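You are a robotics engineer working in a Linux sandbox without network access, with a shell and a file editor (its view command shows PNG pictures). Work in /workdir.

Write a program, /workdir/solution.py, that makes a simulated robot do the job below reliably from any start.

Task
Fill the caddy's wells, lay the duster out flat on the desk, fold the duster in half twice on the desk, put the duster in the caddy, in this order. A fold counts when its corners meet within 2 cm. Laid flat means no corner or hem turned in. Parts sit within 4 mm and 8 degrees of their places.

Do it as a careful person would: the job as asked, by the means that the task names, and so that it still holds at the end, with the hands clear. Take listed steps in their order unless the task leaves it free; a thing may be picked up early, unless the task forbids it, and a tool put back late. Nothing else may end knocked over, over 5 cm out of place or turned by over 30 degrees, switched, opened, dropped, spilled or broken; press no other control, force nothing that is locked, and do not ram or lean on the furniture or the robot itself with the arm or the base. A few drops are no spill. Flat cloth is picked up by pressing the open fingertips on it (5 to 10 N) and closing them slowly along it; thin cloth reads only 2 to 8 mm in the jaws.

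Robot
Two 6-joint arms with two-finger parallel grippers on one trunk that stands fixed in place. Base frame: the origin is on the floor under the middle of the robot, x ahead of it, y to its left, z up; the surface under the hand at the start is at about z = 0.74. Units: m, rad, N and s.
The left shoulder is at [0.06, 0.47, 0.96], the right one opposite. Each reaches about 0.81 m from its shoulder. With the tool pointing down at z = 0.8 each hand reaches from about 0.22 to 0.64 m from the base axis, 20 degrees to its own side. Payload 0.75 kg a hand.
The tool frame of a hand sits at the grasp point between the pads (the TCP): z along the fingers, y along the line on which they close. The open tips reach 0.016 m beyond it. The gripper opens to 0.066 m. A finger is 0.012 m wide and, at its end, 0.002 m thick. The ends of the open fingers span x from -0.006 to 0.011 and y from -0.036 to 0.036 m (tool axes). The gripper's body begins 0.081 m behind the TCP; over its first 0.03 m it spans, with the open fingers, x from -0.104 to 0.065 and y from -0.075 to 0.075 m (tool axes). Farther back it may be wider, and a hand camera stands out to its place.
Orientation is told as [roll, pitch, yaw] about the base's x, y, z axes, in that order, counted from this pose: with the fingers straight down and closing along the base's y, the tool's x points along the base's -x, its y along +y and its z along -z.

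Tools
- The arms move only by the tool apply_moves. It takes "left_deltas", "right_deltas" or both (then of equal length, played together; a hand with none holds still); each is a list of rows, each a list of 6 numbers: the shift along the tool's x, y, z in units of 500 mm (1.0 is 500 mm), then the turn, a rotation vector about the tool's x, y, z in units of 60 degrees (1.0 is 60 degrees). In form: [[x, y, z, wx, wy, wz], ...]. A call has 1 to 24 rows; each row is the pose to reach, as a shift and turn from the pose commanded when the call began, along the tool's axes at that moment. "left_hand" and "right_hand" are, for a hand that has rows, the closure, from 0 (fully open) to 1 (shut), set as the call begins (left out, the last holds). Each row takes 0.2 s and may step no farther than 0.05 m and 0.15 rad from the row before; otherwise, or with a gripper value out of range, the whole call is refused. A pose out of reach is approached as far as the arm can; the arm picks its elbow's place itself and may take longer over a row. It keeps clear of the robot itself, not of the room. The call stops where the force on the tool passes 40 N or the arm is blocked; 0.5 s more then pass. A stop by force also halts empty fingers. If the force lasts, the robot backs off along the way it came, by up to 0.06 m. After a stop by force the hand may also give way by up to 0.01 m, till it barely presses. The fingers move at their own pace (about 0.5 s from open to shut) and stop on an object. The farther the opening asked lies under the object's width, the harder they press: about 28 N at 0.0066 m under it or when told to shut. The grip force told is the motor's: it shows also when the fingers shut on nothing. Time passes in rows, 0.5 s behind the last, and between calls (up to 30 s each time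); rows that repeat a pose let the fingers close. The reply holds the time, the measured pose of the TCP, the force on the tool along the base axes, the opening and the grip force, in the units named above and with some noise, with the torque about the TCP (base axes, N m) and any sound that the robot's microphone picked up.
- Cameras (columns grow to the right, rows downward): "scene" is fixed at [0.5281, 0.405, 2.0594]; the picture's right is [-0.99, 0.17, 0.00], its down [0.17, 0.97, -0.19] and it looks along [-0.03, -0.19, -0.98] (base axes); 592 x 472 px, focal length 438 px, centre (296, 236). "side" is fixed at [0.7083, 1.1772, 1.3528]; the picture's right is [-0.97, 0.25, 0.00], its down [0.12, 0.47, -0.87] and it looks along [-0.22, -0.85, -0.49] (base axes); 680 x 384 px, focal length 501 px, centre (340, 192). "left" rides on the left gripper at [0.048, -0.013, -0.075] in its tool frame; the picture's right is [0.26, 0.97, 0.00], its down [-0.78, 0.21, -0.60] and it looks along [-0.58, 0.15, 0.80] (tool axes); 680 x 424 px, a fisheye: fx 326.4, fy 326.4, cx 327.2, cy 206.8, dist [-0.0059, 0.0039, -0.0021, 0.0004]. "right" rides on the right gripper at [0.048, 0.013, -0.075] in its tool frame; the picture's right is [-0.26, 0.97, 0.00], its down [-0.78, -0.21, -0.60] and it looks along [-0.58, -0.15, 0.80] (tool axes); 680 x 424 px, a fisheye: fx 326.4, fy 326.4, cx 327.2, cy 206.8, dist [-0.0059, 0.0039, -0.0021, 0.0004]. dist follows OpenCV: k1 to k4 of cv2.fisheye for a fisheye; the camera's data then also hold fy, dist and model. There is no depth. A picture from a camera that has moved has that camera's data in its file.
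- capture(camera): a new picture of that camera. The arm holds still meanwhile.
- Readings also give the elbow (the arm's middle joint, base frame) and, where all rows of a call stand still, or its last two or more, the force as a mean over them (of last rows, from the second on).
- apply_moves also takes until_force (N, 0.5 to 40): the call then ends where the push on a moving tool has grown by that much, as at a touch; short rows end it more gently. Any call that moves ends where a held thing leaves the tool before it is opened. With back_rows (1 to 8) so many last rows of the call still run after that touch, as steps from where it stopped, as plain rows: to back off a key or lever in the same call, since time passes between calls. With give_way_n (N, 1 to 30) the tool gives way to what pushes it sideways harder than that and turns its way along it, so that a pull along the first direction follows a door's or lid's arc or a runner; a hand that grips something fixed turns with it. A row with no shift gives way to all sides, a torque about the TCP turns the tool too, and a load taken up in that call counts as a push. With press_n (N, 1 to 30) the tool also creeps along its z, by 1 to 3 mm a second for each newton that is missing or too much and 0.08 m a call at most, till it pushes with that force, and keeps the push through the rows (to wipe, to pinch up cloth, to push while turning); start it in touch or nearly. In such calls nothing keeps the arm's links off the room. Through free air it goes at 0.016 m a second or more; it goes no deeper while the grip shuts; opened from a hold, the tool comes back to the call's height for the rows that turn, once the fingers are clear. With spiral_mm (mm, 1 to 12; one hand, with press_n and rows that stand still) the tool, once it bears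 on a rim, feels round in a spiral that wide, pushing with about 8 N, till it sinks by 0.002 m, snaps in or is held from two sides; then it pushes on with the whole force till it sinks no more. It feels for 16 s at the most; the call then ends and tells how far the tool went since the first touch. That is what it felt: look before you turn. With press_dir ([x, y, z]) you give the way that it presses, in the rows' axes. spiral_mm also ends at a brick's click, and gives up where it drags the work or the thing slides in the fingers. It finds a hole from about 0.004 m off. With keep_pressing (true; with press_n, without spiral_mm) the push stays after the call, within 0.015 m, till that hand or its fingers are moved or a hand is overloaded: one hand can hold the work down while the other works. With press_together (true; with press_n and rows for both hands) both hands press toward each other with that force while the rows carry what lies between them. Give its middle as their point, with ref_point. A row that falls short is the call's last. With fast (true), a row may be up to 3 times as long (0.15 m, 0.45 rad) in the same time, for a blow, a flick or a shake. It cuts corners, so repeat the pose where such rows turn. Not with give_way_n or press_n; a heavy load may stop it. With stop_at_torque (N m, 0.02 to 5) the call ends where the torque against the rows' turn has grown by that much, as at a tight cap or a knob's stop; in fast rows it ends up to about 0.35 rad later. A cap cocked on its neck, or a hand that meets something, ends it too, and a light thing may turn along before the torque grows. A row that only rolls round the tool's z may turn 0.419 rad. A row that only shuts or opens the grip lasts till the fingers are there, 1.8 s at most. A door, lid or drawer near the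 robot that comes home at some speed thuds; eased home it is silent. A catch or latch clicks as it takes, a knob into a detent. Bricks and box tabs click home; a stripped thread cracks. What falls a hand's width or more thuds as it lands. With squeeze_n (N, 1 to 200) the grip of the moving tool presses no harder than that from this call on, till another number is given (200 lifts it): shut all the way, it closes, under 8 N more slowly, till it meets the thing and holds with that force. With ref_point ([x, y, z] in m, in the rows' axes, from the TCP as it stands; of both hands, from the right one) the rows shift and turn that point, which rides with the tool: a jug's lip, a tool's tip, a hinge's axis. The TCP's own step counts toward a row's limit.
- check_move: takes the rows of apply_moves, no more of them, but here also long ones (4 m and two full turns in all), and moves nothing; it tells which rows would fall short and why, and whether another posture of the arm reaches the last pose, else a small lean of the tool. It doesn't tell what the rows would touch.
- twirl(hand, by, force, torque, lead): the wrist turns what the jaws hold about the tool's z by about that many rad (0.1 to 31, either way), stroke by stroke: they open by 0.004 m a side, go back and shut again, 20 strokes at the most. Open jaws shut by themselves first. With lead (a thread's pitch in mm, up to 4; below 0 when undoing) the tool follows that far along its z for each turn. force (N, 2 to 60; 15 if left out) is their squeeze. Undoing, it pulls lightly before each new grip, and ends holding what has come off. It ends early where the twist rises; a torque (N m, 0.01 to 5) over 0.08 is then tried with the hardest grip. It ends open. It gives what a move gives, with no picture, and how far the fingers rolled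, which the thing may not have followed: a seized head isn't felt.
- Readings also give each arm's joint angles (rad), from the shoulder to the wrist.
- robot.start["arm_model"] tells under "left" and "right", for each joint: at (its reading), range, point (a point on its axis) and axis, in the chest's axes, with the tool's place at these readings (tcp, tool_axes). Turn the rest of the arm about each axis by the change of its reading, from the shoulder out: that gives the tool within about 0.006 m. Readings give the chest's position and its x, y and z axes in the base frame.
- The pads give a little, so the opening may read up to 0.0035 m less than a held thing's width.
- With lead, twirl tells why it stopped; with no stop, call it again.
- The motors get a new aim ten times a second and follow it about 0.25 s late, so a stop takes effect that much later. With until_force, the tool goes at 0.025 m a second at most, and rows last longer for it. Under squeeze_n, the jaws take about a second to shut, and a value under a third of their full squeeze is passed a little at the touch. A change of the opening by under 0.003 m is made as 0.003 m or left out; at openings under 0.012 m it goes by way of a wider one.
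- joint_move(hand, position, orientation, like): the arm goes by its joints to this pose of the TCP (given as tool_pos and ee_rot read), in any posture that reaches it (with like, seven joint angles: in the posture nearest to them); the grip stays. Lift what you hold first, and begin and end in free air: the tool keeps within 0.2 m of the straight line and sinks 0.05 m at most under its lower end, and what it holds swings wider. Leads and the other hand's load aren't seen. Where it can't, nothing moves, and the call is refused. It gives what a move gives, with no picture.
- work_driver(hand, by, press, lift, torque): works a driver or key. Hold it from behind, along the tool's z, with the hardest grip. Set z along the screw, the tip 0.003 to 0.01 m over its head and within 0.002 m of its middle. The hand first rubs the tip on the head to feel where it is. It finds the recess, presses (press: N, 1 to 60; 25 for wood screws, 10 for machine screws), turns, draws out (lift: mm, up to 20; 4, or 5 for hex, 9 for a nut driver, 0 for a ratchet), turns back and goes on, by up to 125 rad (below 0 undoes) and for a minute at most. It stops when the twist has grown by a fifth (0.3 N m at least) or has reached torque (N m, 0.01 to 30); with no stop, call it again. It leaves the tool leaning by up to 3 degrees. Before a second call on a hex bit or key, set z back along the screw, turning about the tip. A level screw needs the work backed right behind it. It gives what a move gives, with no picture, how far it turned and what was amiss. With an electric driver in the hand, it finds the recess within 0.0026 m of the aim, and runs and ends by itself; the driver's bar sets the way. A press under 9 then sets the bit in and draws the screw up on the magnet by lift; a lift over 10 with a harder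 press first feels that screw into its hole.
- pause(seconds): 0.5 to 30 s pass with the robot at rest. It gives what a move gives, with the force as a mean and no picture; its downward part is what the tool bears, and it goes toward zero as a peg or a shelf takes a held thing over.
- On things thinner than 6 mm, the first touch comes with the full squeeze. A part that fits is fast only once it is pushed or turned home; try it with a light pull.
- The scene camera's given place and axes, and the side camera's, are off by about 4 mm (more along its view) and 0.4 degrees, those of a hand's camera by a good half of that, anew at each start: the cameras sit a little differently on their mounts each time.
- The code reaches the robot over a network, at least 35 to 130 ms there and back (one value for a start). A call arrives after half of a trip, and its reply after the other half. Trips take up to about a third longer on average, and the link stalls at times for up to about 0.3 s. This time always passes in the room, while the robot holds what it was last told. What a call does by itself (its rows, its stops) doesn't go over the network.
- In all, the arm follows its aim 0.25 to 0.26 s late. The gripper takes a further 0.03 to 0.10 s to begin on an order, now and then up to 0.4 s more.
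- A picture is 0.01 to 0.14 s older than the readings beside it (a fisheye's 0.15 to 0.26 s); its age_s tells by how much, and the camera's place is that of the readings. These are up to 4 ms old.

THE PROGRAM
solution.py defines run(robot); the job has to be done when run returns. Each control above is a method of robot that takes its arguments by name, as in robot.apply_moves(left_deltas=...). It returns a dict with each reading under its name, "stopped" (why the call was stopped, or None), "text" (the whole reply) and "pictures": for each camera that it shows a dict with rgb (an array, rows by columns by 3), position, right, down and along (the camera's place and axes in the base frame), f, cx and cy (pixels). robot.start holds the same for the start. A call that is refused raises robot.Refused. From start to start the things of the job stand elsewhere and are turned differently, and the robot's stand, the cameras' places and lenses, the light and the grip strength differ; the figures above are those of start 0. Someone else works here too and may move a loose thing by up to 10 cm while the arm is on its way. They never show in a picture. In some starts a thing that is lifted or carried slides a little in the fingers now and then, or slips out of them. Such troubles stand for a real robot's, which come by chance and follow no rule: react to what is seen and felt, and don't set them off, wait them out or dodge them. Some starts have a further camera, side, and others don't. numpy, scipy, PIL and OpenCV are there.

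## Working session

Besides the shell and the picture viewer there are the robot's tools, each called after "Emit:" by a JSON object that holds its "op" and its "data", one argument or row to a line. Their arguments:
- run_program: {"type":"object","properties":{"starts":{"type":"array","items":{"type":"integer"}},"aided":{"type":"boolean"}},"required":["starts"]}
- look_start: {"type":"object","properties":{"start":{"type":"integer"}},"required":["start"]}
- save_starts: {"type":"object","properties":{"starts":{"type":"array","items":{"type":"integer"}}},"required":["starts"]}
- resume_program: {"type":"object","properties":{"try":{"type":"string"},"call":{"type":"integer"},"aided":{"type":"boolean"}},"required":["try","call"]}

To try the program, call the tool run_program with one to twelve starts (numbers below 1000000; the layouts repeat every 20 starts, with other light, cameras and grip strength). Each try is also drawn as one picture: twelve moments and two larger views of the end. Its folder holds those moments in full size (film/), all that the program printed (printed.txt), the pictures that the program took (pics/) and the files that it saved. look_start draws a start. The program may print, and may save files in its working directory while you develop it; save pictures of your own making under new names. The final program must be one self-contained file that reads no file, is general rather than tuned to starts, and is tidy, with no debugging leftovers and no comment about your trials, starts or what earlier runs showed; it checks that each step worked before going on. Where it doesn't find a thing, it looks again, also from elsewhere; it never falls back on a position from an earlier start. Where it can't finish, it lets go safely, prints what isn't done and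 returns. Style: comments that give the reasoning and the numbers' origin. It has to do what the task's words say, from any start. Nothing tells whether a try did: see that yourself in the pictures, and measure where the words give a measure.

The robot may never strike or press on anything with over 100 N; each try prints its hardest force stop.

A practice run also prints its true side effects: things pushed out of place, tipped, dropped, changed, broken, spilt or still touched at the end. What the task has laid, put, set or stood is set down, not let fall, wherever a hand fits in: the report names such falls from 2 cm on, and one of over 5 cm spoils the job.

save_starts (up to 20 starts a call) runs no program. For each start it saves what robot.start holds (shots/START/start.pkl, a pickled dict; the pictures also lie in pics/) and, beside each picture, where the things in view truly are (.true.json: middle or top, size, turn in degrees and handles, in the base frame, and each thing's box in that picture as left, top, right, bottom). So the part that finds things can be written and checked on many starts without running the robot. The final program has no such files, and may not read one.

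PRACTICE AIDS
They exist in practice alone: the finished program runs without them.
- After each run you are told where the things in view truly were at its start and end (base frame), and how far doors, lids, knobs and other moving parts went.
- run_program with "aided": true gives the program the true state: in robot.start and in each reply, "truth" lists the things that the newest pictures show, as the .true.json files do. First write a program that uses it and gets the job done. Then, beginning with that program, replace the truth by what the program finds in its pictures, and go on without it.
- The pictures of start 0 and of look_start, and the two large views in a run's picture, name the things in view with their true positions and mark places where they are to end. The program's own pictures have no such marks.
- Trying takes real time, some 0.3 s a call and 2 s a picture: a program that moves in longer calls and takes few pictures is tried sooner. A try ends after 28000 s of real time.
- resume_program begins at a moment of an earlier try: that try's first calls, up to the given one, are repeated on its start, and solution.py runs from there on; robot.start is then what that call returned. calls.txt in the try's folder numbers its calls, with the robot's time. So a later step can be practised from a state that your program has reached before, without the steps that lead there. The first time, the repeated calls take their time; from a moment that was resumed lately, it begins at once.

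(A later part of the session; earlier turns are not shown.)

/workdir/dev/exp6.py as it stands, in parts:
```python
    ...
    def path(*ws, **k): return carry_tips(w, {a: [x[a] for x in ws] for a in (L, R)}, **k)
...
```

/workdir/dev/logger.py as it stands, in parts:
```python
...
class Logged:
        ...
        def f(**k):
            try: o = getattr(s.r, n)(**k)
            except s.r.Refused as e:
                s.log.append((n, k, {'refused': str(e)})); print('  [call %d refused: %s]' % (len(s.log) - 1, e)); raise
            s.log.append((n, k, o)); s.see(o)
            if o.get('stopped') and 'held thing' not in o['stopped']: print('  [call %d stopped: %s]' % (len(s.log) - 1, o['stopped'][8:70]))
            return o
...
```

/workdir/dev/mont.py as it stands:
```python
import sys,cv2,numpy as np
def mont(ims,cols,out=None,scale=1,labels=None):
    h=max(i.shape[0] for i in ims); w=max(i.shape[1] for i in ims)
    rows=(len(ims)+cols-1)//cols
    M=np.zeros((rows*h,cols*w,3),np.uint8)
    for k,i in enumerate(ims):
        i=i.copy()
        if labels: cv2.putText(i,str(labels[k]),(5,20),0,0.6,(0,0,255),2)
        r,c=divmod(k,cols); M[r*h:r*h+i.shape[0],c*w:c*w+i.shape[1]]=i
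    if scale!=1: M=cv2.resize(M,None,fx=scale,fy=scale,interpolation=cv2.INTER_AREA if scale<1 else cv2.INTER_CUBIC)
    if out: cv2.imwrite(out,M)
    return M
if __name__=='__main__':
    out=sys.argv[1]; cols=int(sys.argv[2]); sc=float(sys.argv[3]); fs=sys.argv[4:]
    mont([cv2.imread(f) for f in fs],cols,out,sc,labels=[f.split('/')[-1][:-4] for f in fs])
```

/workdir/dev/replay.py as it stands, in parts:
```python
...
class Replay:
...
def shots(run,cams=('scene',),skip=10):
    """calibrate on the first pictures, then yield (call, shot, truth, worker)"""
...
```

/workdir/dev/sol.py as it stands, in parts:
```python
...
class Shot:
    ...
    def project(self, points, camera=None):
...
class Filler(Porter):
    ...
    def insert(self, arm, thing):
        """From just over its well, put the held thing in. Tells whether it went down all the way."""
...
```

Emit:
{"op": "run_program", "data": {
  "starts": [220,221,222,223,224,227,230,232,234,236,238,239],
  "aided": true
}}

```text
start 220: the program ran to its end; ended at 510 s after 394 calls; force stops 0; side effects: none; picture: runs/028_start220/film.png
truly, at the start (base frame, m): caddy middle [0.658, -0.248, 0.76], turned 158.0 degrees; polish bottle middle [0.415, -0.307, 0.797], turned 150.0 degrees; pot brush middle [0.317, -0.331, 0.776], turned -156.0 degrees; pumice block middle [0.409, -0.189, 0.775], turned -67.0 degrees; dry sponge middle [0.377, -0.412, 0.782], turned -104.0 degrees; duster middle [0.425, 0.207, 0.762], its own corners [[0.549, 0.235, 0.761], [0.466, 0.282, 0.743], [0.351, 0.147, 0.744], [0.496, 0.093, 0.743]], 28% lying open; desk top [0.599, 0.09, 0.74], turned 90.0 degrees; caddy top [0.671, -0.217, 0.745], turned 158.0 degrees
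truly, at the end (base frame, m): caddy middle [0.654, -0.262, 0.76], turned 155.0 degrees; polish bottle middle [0.697, -0.397, 0.802], turned 80.0 degrees; pot brush middle [0.635, -0.368, 0.781], turned 170.0 degrees; pumice block middle [0.576, -0.339, 0.78], turned -24.0 degrees; dry sponge middle [0.521, -0.315, 0.787], turned -25.0 degrees; duster middle [0.655, -0.259, 0.765], its own corners [[0.743, -0.183, 0.76], [0.757, -0.2, 0.756], [0.764, -0.217, 0.75], [0.616, -0.188, 0.752]], 28% lying open; desk top [0.599, 0.09, 0.74], turned 90.0 degrees; caddy top [0.668, -0.231, 0.745], turned 155.0 degrees
193   204s FILL [caddy(-60,-140,0) s (0,-6,0)] pum0/5 pot0/3 dry0/4 pol8/5
309   394s FLAT |0.28 drag 4 |0.56 drag 4 |0.71 far 3/4 O |0.97 near 4/3 I |0.99a0.995 near 5/3 O |1.00a1.002 slide(17,0) |1.00a1.015 near 4/4 I |0.98 a1.001 (308,318,309,310)
330   425s F1 ok (-27,-13) (-7,-13) (162,322,152,314) 4/4
346   447s F2 ok (28,13,16,4,16,27) (10,5) (-15,-8) (-2,-5) (7,8) (160,161,159,151) 7
362   482s STOW False (150,17,22,128,142,39) (-105,2) (44,-17) (37,-1) (22,15) None top 81 way -135 lean 0.3 7
Not done: spreading, folding and stowing the duster (no hand can take hold of the duster).
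394   510s END (-4,-14,-2) (151,18,22,127,142,40) TOSS [caddy(59,131,0) s (3,11,3)]

start 221: the program ran to its end; ended at 462 s after 369 calls; force stops 0; side effects: none; picture: runs/028_start221/film.png
truly, at the start (base frame, m): caddy middle [0.543, -0.214, 0.76], turned -20.0 degrees; polish bottle middle [0.307, -0.236, 0.797], turned -46.0 degrees; pot brush middle [0.32, -0.347, 0.776], turned -39.0 degrees; pumice block middle [0.33, -0.064, 0.775], turned -124.0 degrees; dry sponge middle [0.422, 0.044, 0.782], turned 104.0 degrees; duster middle [0.443, 0.437, 0.763], its own corners [[0.571, 0.45, 0.761], [0.499, 0.502, 0.743], [0.386, 0.389, 0.743], [0.489, 0.311, 0.743]], 28% lying open; desk top [0.599, 0.19, 0.74], turned 90.0 degrees; caddy top [0.532, -0.246, 0.745], turned -20.0 degrees
truly, at the end (base frame, m): caddy middle [0.543, -0.224, 0.76], turned -21.0 degrees; polish bottle middle [0.491, -0.093, 0.802], turned -84.0 degrees; pot brush middle [0.555, -0.118, 0.781], turned -49.0 degrees; pumice block middle [0.617, -0.142, 0.78], turned 159.0 degrees; dry sponge middle [0.671, -0.164, 0.787], turned 159.0 degrees; duster middle [0.556, -0.234, 0.761], its own corners [[0.463, -0.304, 0.763], [0.446, -0.285, 0.754], [0.449, -0.278, 0.748], [0.575, -0.326, 0.748]], 29% lying open; desk top [0.599, 0.19, 0.74], turned 90.0 degrees; caddy top [0.53, -0.255, 0.745], turned -21.0 degrees
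191   198s FILL [caddy(-40,-120,20) s (-2,-1,0)] pum0/5 pot0/6 dry17/6 pol0/6
287   351s FLAT |0.28 drag 3 |0.54 far 4/3 O |0.97 slide(29,0) |1.00a0.994 slide(19,0) |1.00a0.999 near 7/4 O |0.99a0.997 near 4/4 I |0.98 a0.979 (312,314,301,307)
308   386s F1 ok (-15,-8) (-14,-8) (153,315,152,309) 4/8
325   408s F2 ok (17,4,19,6,19,16) (8,3) (-7,-3) (-7,-7) (4,8) (156,161,154,151) 7
342   438s STOW True (135,8,26,114,136,30) (96,6) (-39,8) (-40,-1) (-17,-13) (201,87,191,169) top 74 way -135 lean 0.3 8
369   462s END (0,-10,0) (135,8,25,114,135,30)  [caddy(37,118,-19) s (0,8,0)]

start 222: the program ran to its end; ended at 551 s after 431 calls; force stops 1, the hardest at 40 N; side effects: none; picture: runs/028_start222/film.png
truly, at the start (base frame, m): caddy middle [0.636, -0.173, 0.76], turned -146.0 degrees; polish bottle middle [0.338, -0.124, 0.797], turned -72.0 degrees; pot brush middle [0.334, -0.386, 0.776], turned -114.0 degrees; pumice block middle [0.325, -0.216, 0.775], turned -35.0 degrees; dry sponge middle [0.313, -0.001, 0.782], turned -68.0 degrees; duster middle [0.444, 0.367, 0.763], its own corners [[0.552, 0.294, 0.757], [0.535, 0.406, 0.743], [0.363, 0.374, 0.743], [0.398, 0.24, 0.747]], 28% lying open; desk top [0.549, 0.14, 0.74], turned 90.0 degrees; caddy top [0.617, -0.145, 0.745], turned -146.0 degrees
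truly, at the end (base frame, m): caddy middle [0.642, -0.179, 0.76], turned -145.0 degrees; polish bottle middle [0.778, -0.21, 0.802], turned -84.0 degrees; pot brush middle [0.723, -0.249, 0.781], turned -98.0 degrees; pumice block middle [0.668, -0.287, 0.78], turned 34.0 degrees; dry sponge middle [0.619, -0.319, 0.787], turned 35.0 degrees; duster middle [0.613, -0.195, 0.763], its own corners [[0.629, -0.073, 0.765], [0.623, -0.07, 0.752], [0.636, -0.124, 0.748], [0.597, -0.143, 0.754]], 27% lying open; desk top [0.549, 0.14, 0.74], turned 90.0 degrees; caddy top [0.622, -0.151, 0.745], turned -145.0 degrees
201   218s FILL [caddy(-79,-140,-29) s (-2,-3,0)] pum0/5 pot0/0 NOT@108 (204,-93,-4) tilt 0 pot0/6 dry0/3 pol8/6
  [call 234 stopped: in row 2 (right hand): the force on the tool passed its limit ]
318   403s FLAT |0.28 drag 3 |0.53 far 4/4 O |0.98a0.970 slide(15,0) |1.00a0.990 near 3/4 I |0.92 near 3/4 O |1.00a0.980 slide(13,0) |1.00a0.995 near 3/3 I |1.00 a0.985 (305,314,309,309)
338   437s F1 ok (-29,-21) (4,-22) (163,327,147,309) 5/5
353   454s F1 ok (-30,-22) (3,-22) (162,322,148,311) MISS@350 26
371   478s F2 ok (37,27,4,10,9,27) (12,8) (-18,-14) (5,2) (2,5) (161,164,154,149) 6
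388   509s STOW True (43,54,6,77,77,51) (-41,-23) (2,-26) (18,26) (22,21) (196,166,180,105) top 55 way -135 lean 0.3 4
431   551s END (6,-6,0) (43,56,7,77,77,51) (-2 [caddy(79,135,29) s s (-2,4,0)]

start 223: the program ran to its end; ended at 892 s after 607 calls; force stops 0; side effects: none; picture: runs/028_start223/film.png
truly, at the start (base frame, m): caddy middle [0.499, -0.297, 0.76], turned -2.0 degrees; polish bottle middle [0.506, -0.085, 0.797], turned 162.0 degrees; pot brush middle [0.298, -0.265, 0.776], turned -85.0 degrees; pumice block middle [0.548, -0.001, 0.775], turned 108.0 degrees; dry sponge middle [0.386, 0.106, 0.782], turned -27.0 degrees; duster middle [0.467, 0.413, 0.761], its own corners [[0.599, 0.421, 0.759], [0.525, 0.482, 0.743], [0.416, 0.371, 0.743], [0.514, 0.29, 0.746]], 28% lying open; desk top [0.599, 0.19, 0.74], turned 90.0 degrees; caddy top [0.498, -0.331, 0.745], turned -2.0 degrees
truly, at the end (base frame, m): caddy middle [0.499, -0.297, 0.76], turned -2.0 degrees; polish bottle middle [0.408, -0.19, 0.802], turned 157.0 degrees; pot brush middle [0.477, -0.192, 0.781], turned -105.0 degrees; pumice block middle [0.542, -0.197, 0.78], turned 178.0 degrees; dry sponge middle [0.602, -0.199, 0.787], turned -1.0 degrees; duster middle [0.519, -0.316, 0.766], its own corners [[0.426, -0.395, 0.76], [0.443, -0.391, 0.773], [0.549, -0.363, 0.748], [0.432, -0.384, 0.752]], 26% lying open; desk top [0.599, 0.19, 0.74], turned 90.0 degrees; caddy top [0.498, -0.331, 0.745], turned -2.0 degrees
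198   231s FILL pot0/3 pol8/6 pum>desk34/1 pum0/5 dry>desk0/1 dry8/4
277   361s FLAT |0.28 drag 4 |0.56 far 5/3 O |0.89 near 4/7 O |1.00a1.004 near 4/4 I |1.00 a1.011 (312,315,311,315)
299   398s F1 BAD (-28,-15) (7,-17) (166,329,145,313) 5/4
549   803s FLAT TOSS 6 |0.27 drag 3 |0.27 drag 5 |0.27 TOSS 6 |0.39 drag 5 |0.40 drag 3 |0.41 TOSS 4 |0.34 drag 3 |0.37 far 4/2 O |0.41 near 4/9 O |0.57 drag 2 |0.64 drag 3 |0.68 near 3/3 I |0.97 near 4/5 O |1.00a1.010 near 4/4 I |1.00 a1.006 (308,318,315,310)
571   837s F1 ok (-21,-3) (5,-7) (159,320,150,310) 4/4
587   859s F2 ok (17,13,14,16,16,2) (10,5) (-7,1) (2,-9) (-6,3) (163,168,156,150) 4
604   891s STOW True (119,13,17,110,127,13) (87,20) (-31,-1) (-37,-12) (-20,-8) (183,110,165,178) top 82 way -135 lean 0.3 7
607   891s END (0,0,0) (119,13,17,110,127,13) [caddy(-1,-1,0) (-1,-1,0)]

start 224: the program ran to its end; ended at 134 s after 134 calls; force stops 0; side effects: none; picture: runs/028_start224/film.png
truly, at the start (base frame, m): caddy middle [0.577, -0.357, 0.76], turned 35.0 degrees; polish bottle middle [0.339, -0.032, 0.797], turned -63.0 degrees; pot brush middle [0.287, -0.382, 0.776], turned 130.0 degrees; pumice block middle [0.275, -0.234, 0.775], turned 178.0 degrees; dry sponge middle [0.333, -0.173, 0.782], turned 18.0 degrees; duster middle [0.31, 0.287, 0.762], its own corners [[0.435, 0.266, 0.76], [0.378, 0.338, 0.745], [0.239, 0.25, 0.744], [0.328, 0.153, 0.743]], 28% lying open; desk top [0.499, 0.09, 0.74], turned 90.0 degrees; caddy top [0.596, -0.385, 0.745], turned 35.0 degrees
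truly, at the end (base frame, m): caddy middle [0.577, -0.357, 0.76], turned 35.0 degrees; polish bottle middle [0.339, -0.032, 0.797], turned -63.0 degrees; pot brush middle [0.287, -0.382, 0.776], turned 130.0 degrees; pumice block middle [0.275, -0.234, 0.775], turned 178.0 degrees; dry sponge middle [0.333, -0.173, 0.782], turned 18.0 degrees; duster middle [0.31, 0.287, 0.762], its own corners [[0.435, 0.266, 0.76], [0.378, 0.338, 0.745], [0.239, 0.25, 0.744], [0.328, 0.153, 0.743]], 28% lying open; desk top [0.499, 0.09, 0.74], turned 90.0 degrees; caddy top [0.596, -0.385, 0.745], turned 35.0 degrees
132   134s FILL HUNT pum
Not done: filling the wells; spreading, folding and stowing the duster (the pumice block isn't to be seen).
134   134s END (0,0,0) (92,165,132,156,197,19 [caddy(0,0,0) (0,0,0)]

start 227: the program ran to its end; ended at 757 s after 586 calls; force stops 0; side effects: none; picture: runs/028_start227/film.png
truly, at the start (base frame, m): caddy middle [0.7, -0.236, 0.76], turned -171.0 degrees; polish bottle middle [0.352, -0.349, 0.797], turned 154.0 degrees; pot brush middle [0.491, -0.209, 0.776], turned -137.0 degrees; pumice block middle [0.343, -0.041, 0.775], turned -57.0 degrees; dry sponge middle [0.355, -0.125, 0.782], turned -11.0 degrees; duster middle [0.419, 0.338, 0.762], its own corners [[0.54, 0.277, 0.744], [0.508, 0.386, 0.743], [0.37, 0.342, 0.743], [0.405, 0.212, 0.745]], 31% lying open; desk top [0.599, 0.09, 0.74], turned 90.0 degrees; caddy top [0.695, -0.202, 0.745], turned -171.0 degrees
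truly, at the end (base frame, m): caddy middle [0.702, -0.253, 0.76], turned -176.0 degrees; polish bottle middle [0.804, -0.35, 0.802], turned -167.0 degrees; pot brush middle [0.736, -0.355, 0.781], turned -102.0 degrees; pumice block middle [0.671, -0.359, 0.78], turned 4.0 degrees; dry sponge middle [0.612, -0.363, 0.787], turned 4.0 degrees; duster middle [0.69, -0.233, 0.758], its own corners [[0.756, -0.144, 0.769], [0.754, -0.148, 0.761], [0.755, -0.152, 0.754], [0.739, -0.155, 0.781]], 26% lying open; desk top [0.599, 0.09, 0.74], turned 90.0 degrees; caddy top [0.699, -0.219, 0.745], turned -176.0 degrees
186   200s FILL [caddy(-40,-80,-49) s s (1,-1,0)] pum0/4 pot0/3 dry0/4 pol8/3
366   446s FLAT [caddy(-99,-39,0) s s s (-4,-3,0)] |0.31 drag 3 |0.70 far 3/4 O |0.98a0.978 slide(28,0) |1.00a1.000 near 3/4 I |0.92 near 3/4 O |0.99a0.997 slide(15,0) |1.00a1.006 near 4/3 I |1.00 a1.005 (311,313,312,314)
387   480s F1 ok (-7,-10) (7,-11) (152,319,154,312) 4/6
403   501s F2 BAD (11,18,215,194,28,204) (-6,-41) (-13,-50) (-30,-55) (48,145) None 2
483   628s FLAT TOSS 7 |0.32 drag 3 |0.34 far 4/4 O |0.98a0.997 slide(23,0) |1.00a1.007 near 4/3 I |1.00 a1.008 (312,315,312,311)
505   659s F1 ok (2,0) (7,0) (154,314,158,310) 4/4
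521   680s F2 ok (2,7,19,14,9,14) (-3,-1) (-1,-2) (4,-8) (1,12) (156,162,153,151) 6
537   709s STOW True (4,4,19,16,8,16) (1,-4) (3,-1) (7,1) (-12,5) (157,156,160,162) top 41 way -135 lean 0.1 9
586   756s END (2,-17,-4) (4,4,20,16,8,17) (4,-2 [caddy(135,110,49) s s (-2,13,4)]

start 230: the program ran to its end; ended at 917 s after 625 calls; force stops 0; side effects: none; picture: runs/028_start230/film.png
truly, at the start (base frame, m): caddy middle [0.685, -0.235, 0.76], turned 29.0 degrees; polish bottle middle [0.318, -0.151, 0.797], turned -74.0 degrees; pot brush middle [0.325, -0.366, 0.776], turned 106.0 degrees; pumice block middle [0.411, -0.056, 0.775], turned 177.0 degrees; dry sponge middle [0.372, -0.283, 0.782], turned 176.0 degrees; duster middle [0.414, 0.287, 0.763], its own corners [[0.535, 0.32, 0.763], [0.455, 0.366, 0.743], [0.34, 0.235, 0.744], [0.484, 0.172, 0.743]], 27% lying open; desk top [0.599, 0.09, 0.74], turned 90.0 degrees; caddy top [0.701, -0.265, 0.745], turned 29.0 degrees
truly, at the end (base frame, m): caddy middle [0.684, -0.239, 0.76], turned 28.0 degrees; polish bottle middle [0.551, -0.193, 0.802], turned -91.0 degrees; pot brush middle [0.612, -0.162, 0.781], turned 115.0 degrees; pumice block middle [0.669, -0.13, 0.78], turned 29.0 degrees; dry sponge middle [0.723, -0.102, 0.787], turned 29.0 degrees; duster middle [0.701, -0.25, 0.759], its own corners [[0.667, -0.348, 0.762], [0.685, -0.355, 0.772], [0.677, -0.344, 0.755], [0.661, -0.338, 0.756]], 27% lying open; desk top [0.599, 0.09, 0.74], turned 90.0 degrees; caddy top [0.7, -0.269, 0.745], turned 28.0 degrees
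176   204s FILL [caddy(-99,-140,9) s (0,-3,0)] pum0/4 pot0/4 dry0/4 pol0/4
284   376s FLAT |0.27 drag 4 |0.53 far MISS@198 39/39 O |0.53 far MISS@210 39/39 O |0.53 TOSS 4 |0.43 drag 5 |0.57 near 6/7 O |0.63 near 4/4 I |0.99 a1.007 (312,316,313,308)
304   413s F1 ok (-11,6) (-14,6) (153,319,155,312) 5/4
321   436s F2 BAD (13,11,214,209,18,205) (-4,-52) (-15,-46) (-22,-54) (41,152) None 2
542   798s FLAT TOSS MISS@332 26 |0.35 drag 3 |0.36 drag 4 |0.36 TOSS 6 |0.39 drag 5 |0.41 near 6/6 O |0.44 TOSS 4 GIVEUP@418 [0.0] |0.44 far blind@427 MISS@427 38/39 O |0.44 far blind@434 4/5 O |0.44 TOSS 6 |0.49 drag 7 |0.50 near 3/4 I |0.87 near 4/5 O |0.90 near 3/4 I |0.98 a0.998 (311,318,309,308)
562   830s F1 ok (-23,-2) (-14,-2) (164,313,158,316) 4/4
579   853s F2 ok (20,10,21,11,13,25) (7,-1) (-13,-2) (-4,-7) (9,10) (163,167,162,149) 7
596   888s STOW True (16,11,18,13,11,28) (4,3) (-12,6) (-5,-3) (13,-6) (170,157,171,160) top 46 way -135 lean 0.3 8
625   916s END (-1,-4,0) (17,12,19,14,11,29) (5 [caddy(99,134,-10) s (1,2,0)]

start 232: the program ran to its end; ended at 788 s after 593 calls; force stops 0; side effects: none; picture: runs/028_start232/film.png
truly, at the start (base frame, m): caddy middle [0.704, -0.207, 0.76], turned -154.0 degrees; polish bottle middle [0.303, -0.29, 0.797], turned -107.0 degrees; pot brush middle [0.466, -0.448, 0.776], turned 98.0 degrees; pumice block middle [0.367, -0.2, 0.775], turned -166.0 degrees; dry sponge middle [0.431, 0.031, 0.782], turned 63.0 degrees; duster middle [0.408, 0.231, 0.764], its own corners [[0.529, 0.264, 0.753], [0.445, 0.318, 0.743], [0.32, 0.174, 0.744], [0.491, 0.125, 0.743]], 27% lying open; desk top [0.599, 0.09, 0.74], turned 90.0 degrees; caddy top [0.689, -0.176, 0.745], turned -154.0 degrees
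truly, at the end (base frame, m): caddy middle [0.708, -0.221, 0.76], turned -158.0 degrees; polish bottle middle [0.834, -0.283, 0.802], turned -57.0 degrees; pot brush middle [0.771, -0.308, 0.781], turned 149.0 degrees; pumice block middle [0.709, -0.331, 0.78], turned -158.0 degrees; dry sponge middle [0.654, -0.354, 0.787], turned 22.0 degrees; duster middle [0.702, -0.205, 0.76], its own corners [[0.733, -0.098, 0.766], [0.717, -0.108, 0.769], [0.729, -0.109, 0.749], [0.724, -0.102, 0.758]], 26% lying open; desk top [0.599, 0.09, 0.74], turned 90.0 degrees; caddy top [0.696, -0.19, 0.745], turned -158.0 degrees
188   200s FILL [caddy(-79,-19,-60) s (0,-1,0)] pum0/5 pot0/4 dry17/6 pol8/4
327   397s FLAT [caddy(-79,-100,0) s s (4,2,3)] |0.27 drag 3 |0.60 far 4/4 O |0.97 slide(19,0) |1.00a1.003 near 3/6 O |1.00a1.008 slide(17,0) |1.00a1.014 near 3/4 I |0.99 a0.996 (311,319,306,308)
348   430s F1 BAD (-25,-19) (10,-18) (157,331,149,311) 4/4
486   655s FLAT TOSS 7 |0.42 drag 6 |0.41 drag 3 |0.46 drag 3 |0.48 far 2/3 O |0.99a1.006 slide(19,0) |1.00a1.017 slide(17,0) |1.00a1.019 near 3/3 I |0.96 near 3/6 O |0.99 a0.998 (316,302,309,319)
508   687s F1 ok (7,3) (5,0) (153,315,154,310) 4/4
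526   712s F2 ok (9,7,17,13,9,11) (-6,-2) (4,0) (3,-7) (-1,10) (153,168,148,150) 7
543   742s STOW False (9,10,18,11,11,8) (-2,-5) (1,3) (9,-3) (-7,5) (149,156,169,168) top 54 way -135 lean 0.3 8
Not done: spreading, folding and stowing the duster (no hand can take hold of the duster).
593   788s END (4,-14,-3) (9,10,19,12,12,9) (3,- TOSS [caddy(164,119,62) s s (-3,13,4)]

start 234: the program ran to its end; ended at 453 s after 394 calls; force stops 0; side effects: none; picture: runs/028_start234/film.png
truly, at the start (base frame, m): caddy middle [0.583, -0.068, 0.76], turned -129.0 degrees; polish bottle middle [0.316, -0.163, 0.797], turned -113.0 degrees; pot brush middle [0.443, -0.306, 0.776], turned -15.0 degrees; pumice block middle [0.295, -0.258, 0.775], turned 180.0 degrees; dry sponge middle [0.323, 0.055, 0.782], turned -166.0 degrees; duster middle [0.455, 0.308, 0.762], its own corners [[0.571, 0.35, 0.763], [0.491, 0.399, 0.743], [0.388, 0.233, 0.744], [0.54, 0.206, 0.743]], 29% lying open; desk top [0.599, 0.14, 0.74], turned 90.0 degrees; caddy top [0.557, -0.047, 0.745], turned -129.0 degrees
truly, at the end (base frame, m): caddy middle [0.588, -0.061, 0.76], turned -125.0 degrees; polish bottle middle [0.727, -0.043, 0.802], turned -57.0 degrees; pot brush middle [0.687, -0.099, 0.781], turned 102.0 degrees; pumice block middle [0.648, -0.154, 0.78], turned -126.0 degrees; dry sponge middle [0.615, -0.201, 0.787], turned -126.0 degrees; duster middle [0.583, -0.062, 0.764], its own corners [[0.542, 0.044, 0.764], [0.563, 0.05, 0.759], [0.57, 0.055, 0.749], [0.532, -0.04, 0.748]], 27% lying open; desk top [0.599, 0.14, 0.74], turned 90.0 degrees; caddy top [0.56, -0.042, 0.745], turned -125.0 degrees
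210   217s FILL [caddy(-20,-20,-80) s (0,0,0)] pum0/0 NOT@87 (112,181,-5) tilt 0 pum0/6 pot0/4 dry0/3 pol8/0 NOT@183 (274,81,-5) tilt 0 pol8/3
297   333s FLAT [caddy(-20,-219,0) s (-1,0,0)] |0.29 drag 3 |0.58 near 4/6 O |1.00a1.002 near 4/3 I |1.00 a1.001 (310,316,312,310)
318   362s F1 ok (-25,-9) (-3,-16) (165,321,150,313) 4/4
338   387s F2 ok (26,4,13,12,22,16) (14,4) (-10,-5) (-6,-5) (2,5) (164,164,155,156) 6
354   420s STOW False (103,9,21,85,95,30) (-69,13) (30,-15) (23,-9) (16,11) None top 76 way -135 lean 0.1 7
Not done: spreading, folding and stowing the duster (no hand can take hold of the duster).
394   453s END (5,7,3) (102,9,22,85,95,30) (- TOSS [caddy(38,239,79) s (-5,-6,-3)]

start 236: the program ran to its end; ended at 1174 s after 809 calls; force stops 0; side effects: none; picture: runs/028_start236/film.png
truly, at the start (base frame, m): caddy middle [0.606, -0.1, 0.76], turned 2.0 degrees; polish bottle middle [0.337, 0.009, 0.797], turned -161.0 degrees; pot brush middle [0.396, -0.306, 0.776], turned -147.0 degrees; pumice block middle [0.411, -0.194, 0.775], turned -75.0 degrees; dry sponge middle [0.423, 0.116, 0.782], turned -151.0 degrees; duster middle [0.433, 0.428, 0.762], its own corners [[0.56, 0.425, 0.761], [0.499, 0.495, 0.743], [0.349, 0.395, 0.744], [0.458, 0.291, 0.743]], 28% lying open; desk top [0.549, 0.24, 0.74], turned 90.0 degrees; caddy top [0.607, -0.134, 0.745], turned 2.0 degrees
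truly, at the end (base frame, m): caddy middle [0.605, -0.103, 0.76], turned 2.0 degrees; polish bottle middle [0.508, -0.004, 0.802], turned 106.0 degrees; pot brush middle [0.575, -0.001, 0.781], turned 138.0 degrees; pumice block middle [0.641, 0.002, 0.78], turned -178.0 degrees; dry sponge middle [0.701, 0.004, 0.787], turned -178.0 degrees; duster middle [0.612, -0.112, 0.764], its own corners [[0.563, -0.214, 0.763], [0.547, -0.217, 0.753], [0.532, -0.192, 0.751], [0.655, -0.161, 0.748]], 28% lying open; desk top [0.549, 0.24, 0.74], turned 90.0 degrees; caddy top [0.606, -0.137, 0.745], turned 2.0 degrees
210   231s FILL [caddy(59,-160,70) s (0,-1,0)] pum8/3 pot0/5 pol0/4 dry>desk0/1 dry25/7
340   426s FLAT [caddy(-140,-20,20) s (-2,0,0)] |0.28 drag 4 |0.63 far 4/3 O |0.94 near 3/4 I |0.99a0.994 slide(23,0) |0.99a0.997 near 4/5 O |1.00a1.002 near 3/4 I |1.00 a1.005 (308,317,312,313)
362   463s F1 ok (-31,-18) (7,-19) (165,326,148,316) 5/4
378   486s F2 ok (37,23,4,18,19,21) (13,12) (-19,-6) (4,-4) (1,-2) (167,164,156,158) 6
393   514s STOW False (59,202,2,228,230,200) (-27,121) (-62,74) (45,-97) (43,-96) (134,262,120,285) top 75 way -135 lean 0.3 5
547   766s FLAT TOSS 8 GIVEUP@404 [8.2] |0.31 drag 4 |0.45 drag 3 |0.51 far MISS@441 39/39 O |0.51 far MISS@448 39/39 O |0.51 TOSS 5 GIVEUP@459 [0.0] |0.52 near 6/7 O |0.76 near 3/3 I |0.92 near 3/5 O |1.00a1.002 slide(13,0) |0.99a1.009 near 4/4 I |0.99 a1.001 (312,317,307,310)
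570   803s F1 ok (-25,2) (-14,0) (169,312,154,315) 5/7
587   826s F2 ok (26,11,25,14,30,17) (16,0) (-10,1) (-12,-10) (5,8) (165,169,164,152) 6
605   856s STOW False (57,225,23,193,202,221) (-23,92) (-80,89) (43,-99) (59,-83) (163,225,183,300) top 54 way -135 lean 0.3 4
720  1052s FLAT TOSS 8 |0.38 drag 5 |0.55 far 3/4 O |1.00a1.002 slide(29,0) |1.00a1.010 slide(13,0) |1.00a1.010 near 4/4 I |0.94 near 4/4 O |0.99a0.998 slide(15,0) |1.00 a1.008 (313,315,314,308)
741  1087s F1 ok (-12,-14) (9,-10) (148,322,155,312) 6/5
757  1109s F2 ok (17,24,15,4,19,17) (-1,8) (-13,-4) (11,-8) (2,5) (168,169,150,148) 6
772  1142s STOW True (127,28,17,107,123,38) (-36,81) (-4,-42) (20,-28) (18,-11) None top 85 way -135 lean 0.3 7
809  1174s END (-1,-2,0) (127,29,16,106,122,38) [caddy(77,178,-89) s (0,2,0)]

start 238: the program ran to its end; ended at 385 s after 375 calls; force stops 0; side effects: caddy sponge is still touched; picture: runs/028_start238/film.png
truly, at the start (base frame, m): caddy middle [0.591, 0.066, 0.76], turned 112.0 degrees; polish bottle middle [0.284, -0.068, 0.797], turned 121.0 degrees; pot brush middle [0.307, -0.238, 0.776], turned -111.0 degrees; pumice block middle [0.354, 0.134, 0.775], turned 35.0 degrees; dry sponge middle [0.296, 0.003, 0.782], turned -100.0 degrees; duster middle [0.468, 0.536, 0.766], its own corners [[0.588, 0.486, 0.757], [0.544, 0.588, 0.743], [0.38, 0.527, 0.743], [0.45, 0.396, 0.759]], 26% lying open; desk top [0.599, 0.29, 0.74], turned 90.0 degrees; caddy top [0.623, 0.079, 0.745], turned 112.0 degrees
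truly, at the end (base frame, m): caddy middle [0.585, 0.053, 0.76], turned 112.0 degrees; polish bottle middle [0.525, -0.074, 0.802], turned -141.0 degrees; pot brush middle [0.499, -0.01, 0.781], turned -113.0 degrees; pumice block middle [0.474, 0.051, 0.78], turned 111.0 degrees; dry sponge middle [0.221, 0.026, 0.77], turned -96.0 degrees; duster middle [0.468, 0.536, 0.766], its own corners [[0.588, 0.486, 0.757], [0.544, 0.588, 0.743], [0.38, 0.527, 0.743], [0.45, 0.396, 0.759]], 26% lying open; desk top [0.599, 0.29, 0.74], turned 90.0 degrees; caddy top [0.616, 0.066, 0.745], turned 112.0 degrees
330   343s FILL [caddy(-60,-160,0) s (-5,-5,0)] pot0/7 pol0/3 pum>desk51/1 pum0/5 [caddy(-20,0,0) s (-6,5,2)] [caddy(-20,-20,0) s (-7,0,2)] [caddy(-20,0,9) s (-2,3,0)] [caddy(-20,-20,0) s (-7,0,3)] [caddy(0,-19,9) s (-7,-1,3)] [caddy(-20,0,9) s (2,3,1)]
Not done: filling the wells; spreading, folding and stowing the duster (not all things could be put in their wells).
375   385s END (-6,-13,0) (111,175,149,165,212,2 [caddy(124,223,-16) s s (6,10,0)]

start 239: the program ran to its end; ended at 898 s after 666 calls; force stops 0; side effects: none; picture: runs/028_start239/film.png
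truly, at the start (base frame, m): caddy middle [0.616, -0.162, 0.76], turned 74.0 degrees; polish bottle middle [0.39, -0.23, 0.797], turned 67.0 degrees; pot brush middle [0.333, -0.325, 0.776], turned 139.0 degrees; pumice block middle [0.393, -0.128, 0.775], turned -153.0 degrees; dry sponge middle [0.371, 0.053, 0.782], turned -152.0 degrees; duster middle [0.403, 0.393, 0.763], its own corners [[0.518, 0.438, 0.761], [0.44, 0.477, 0.744], [0.332, 0.328, 0.744], [0.486, 0.291, 0.743]], 27% lying open; desk top [0.599, 0.19, 0.74], turned 90.0 degrees; caddy top [0.649, -0.172, 0.745], turned 74.0 degrees
truly, at the end (base frame, m): caddy middle [0.618, -0.169, 0.76], turned 73.0 degrees; polish bottle middle [0.492, -0.231, 0.802], turned 89.0 degrees; pot brush middle [0.511, -0.164, 0.781], turned 155.0 degrees; pumice block middle [0.53, -0.1, 0.78], turned 74.0 degrees; dry sponge middle [0.547, -0.043, 0.787], turned 73.0 degrees; duster middle [0.641, -0.158, 0.765], its own corners [[0.7, -0.264, 0.756], [0.704, -0.253, 0.761], [0.698, -0.143, 0.748], [0.681, -0.259, 0.75]], 26% lying open; desk top [0.599, 0.19, 0.74], turned 90.0 degrees; caddy top [0.651, -0.178, 0.745], turned 73.0 degrees
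229   244s FILL [caddy(-20,-19,9) s (-3,-1,1)] pum0/5 pot0/3 dry17/4 pol0/11 NOT@197 (19,98,-5) tilt 0 pol0/4
368   442s FLAT [caddy(-60,-160,9) s (0,-7,0)] |0.27 drag 4 |0.62 drag 4 |0.66 drag 3 |0.73 far 3/3 O |0.91 slide(21,0) |0.96 slide(15,0) |1.00a1.007 slide(13,0) |1.00a1.010 near 4/3 I |1.00 a1.006 (315,318,306,313)
389   473s F1 BAD (-2,14) (-17,14) (151,328,158,313) 4/4
488   638s FLAT TOSS 6 |0.39 drag 4 |0.42 near 6/9 O |0.49 near 3/5 O |1.00a1.006 slide(19,0) |1.00a1.015 near 3/3 I |0.98 a1.000 (310,316,311,311)
509   669s F1 BAD (-32,-18) (8,-21) (163,331,150,315) 4/4
579   783s FLAT TOSS 5 |0.43 drag 4 |0.43 near 9/8 O |0.57 near 3/4 I |0.98 a1.002 (313,315,310,312)
601   817s F1 ok (-17,-6) (8,-7) (154,322,154,304) 6/5
619   840s F2 ok (17,15,14,8,11,11) (6,4) (-9,-3) (5,-7) (-2,5) (156,166,153,152) 6
635   870s STOW True (117,19,12,109,121,23) (-26,82) (-3,-33) (16,-31) (15,-19) (141,192,128,164) top 79 way -135 lean 0.3 7
666   898s END (2,-7,0) (117,20,12,110,121,24) [caddy(74,170,-18) s (-2,5,0)]
```

```bash
cd /workdir
python3 - <<'E'
import sys; sys.path.insert(0,'dev')
import cv2,glob,numpy as np
from mont import mont
ims=[];lab=[]
for r in (220,221,222,223,227,230,232,234,236,239):
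    fs=sorted(glob.glob(f'runs/028_start{r}/film/*'))
    if r==220: print([f.split('/')[-1] for f in fs])
    print(r,len(glob.glob(f'runs/028_start{r}/pics/*side.png')),end='; ')
E
```

```text
['00_0s.png', '01_32s.png', '02_76s.png', '03_113s.png', '04_204s.png', '05_279s.png', '06_379s.png', '07_447s.png', '08_483s.png', '09_498s.png', '10_510s.png', '11_510s.png']
220 3; 221 3; 222 4; 223 4; 227 5; 230 5; 232 4; 234 3; 236 7; 239 5; 
```

View /workdir/runs/028_start221/film.png

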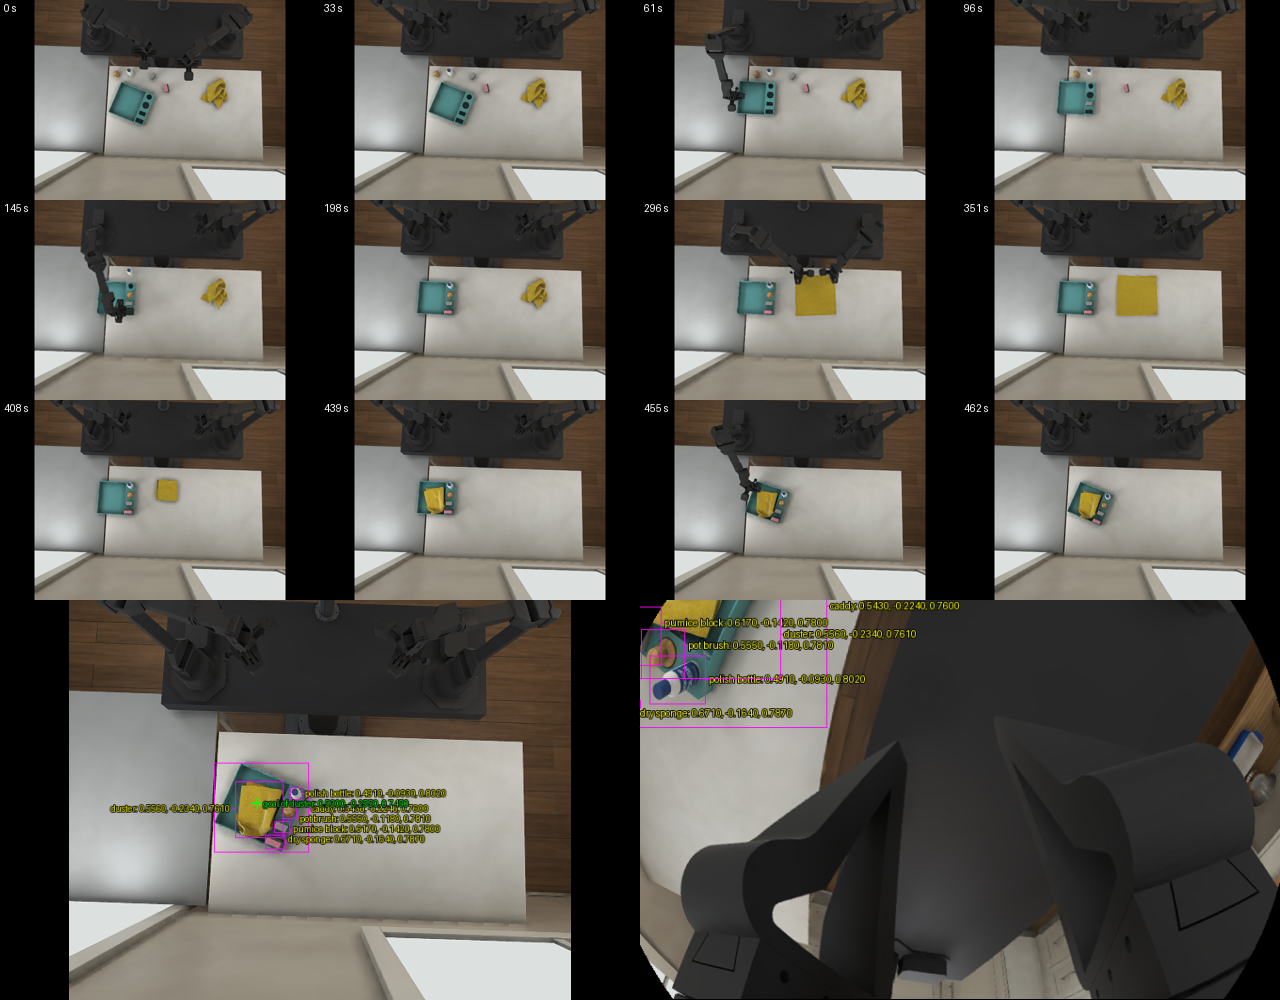

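```bash
cd /workdir/dev && cat > t_stack.py <<'E'
from replay import *; import cv2; from mont import mont
ims=[];lab=[]
for run,call in (('220',346),('221',325),('222',371),('227',521),('230',579),('232',526)):
    for i,shot,T,w in shots('028_start'+run,('right',)):
        if i>call:
            r=Replay('028_start'+run); rgb=r.log[i][2]['pictures']['right']['rgb']; k=np.array(T['duster']['own_corners']); px=shot.project(k); c=px.mean(0)
            S=2.4; M=np.array([[S,0,210-c[0]*S],[0,S,190-c[1]*S]]); im=cv2.warpAffine(rgb[...,::-1],M,(420,380),flags=cv2.INTER_CUBIC)
            for p,z in zip(px,k[:,2]): cv2.circle(im,tuple(np.int32(p*S+M[:,2])),3,(0,0,255),1)
            ims.append(im); lab.append(run); break
mont(ims,3,'/workdir/a.png',1,lab)
E
python3 t_stack.py
```

```text
(no output)
```

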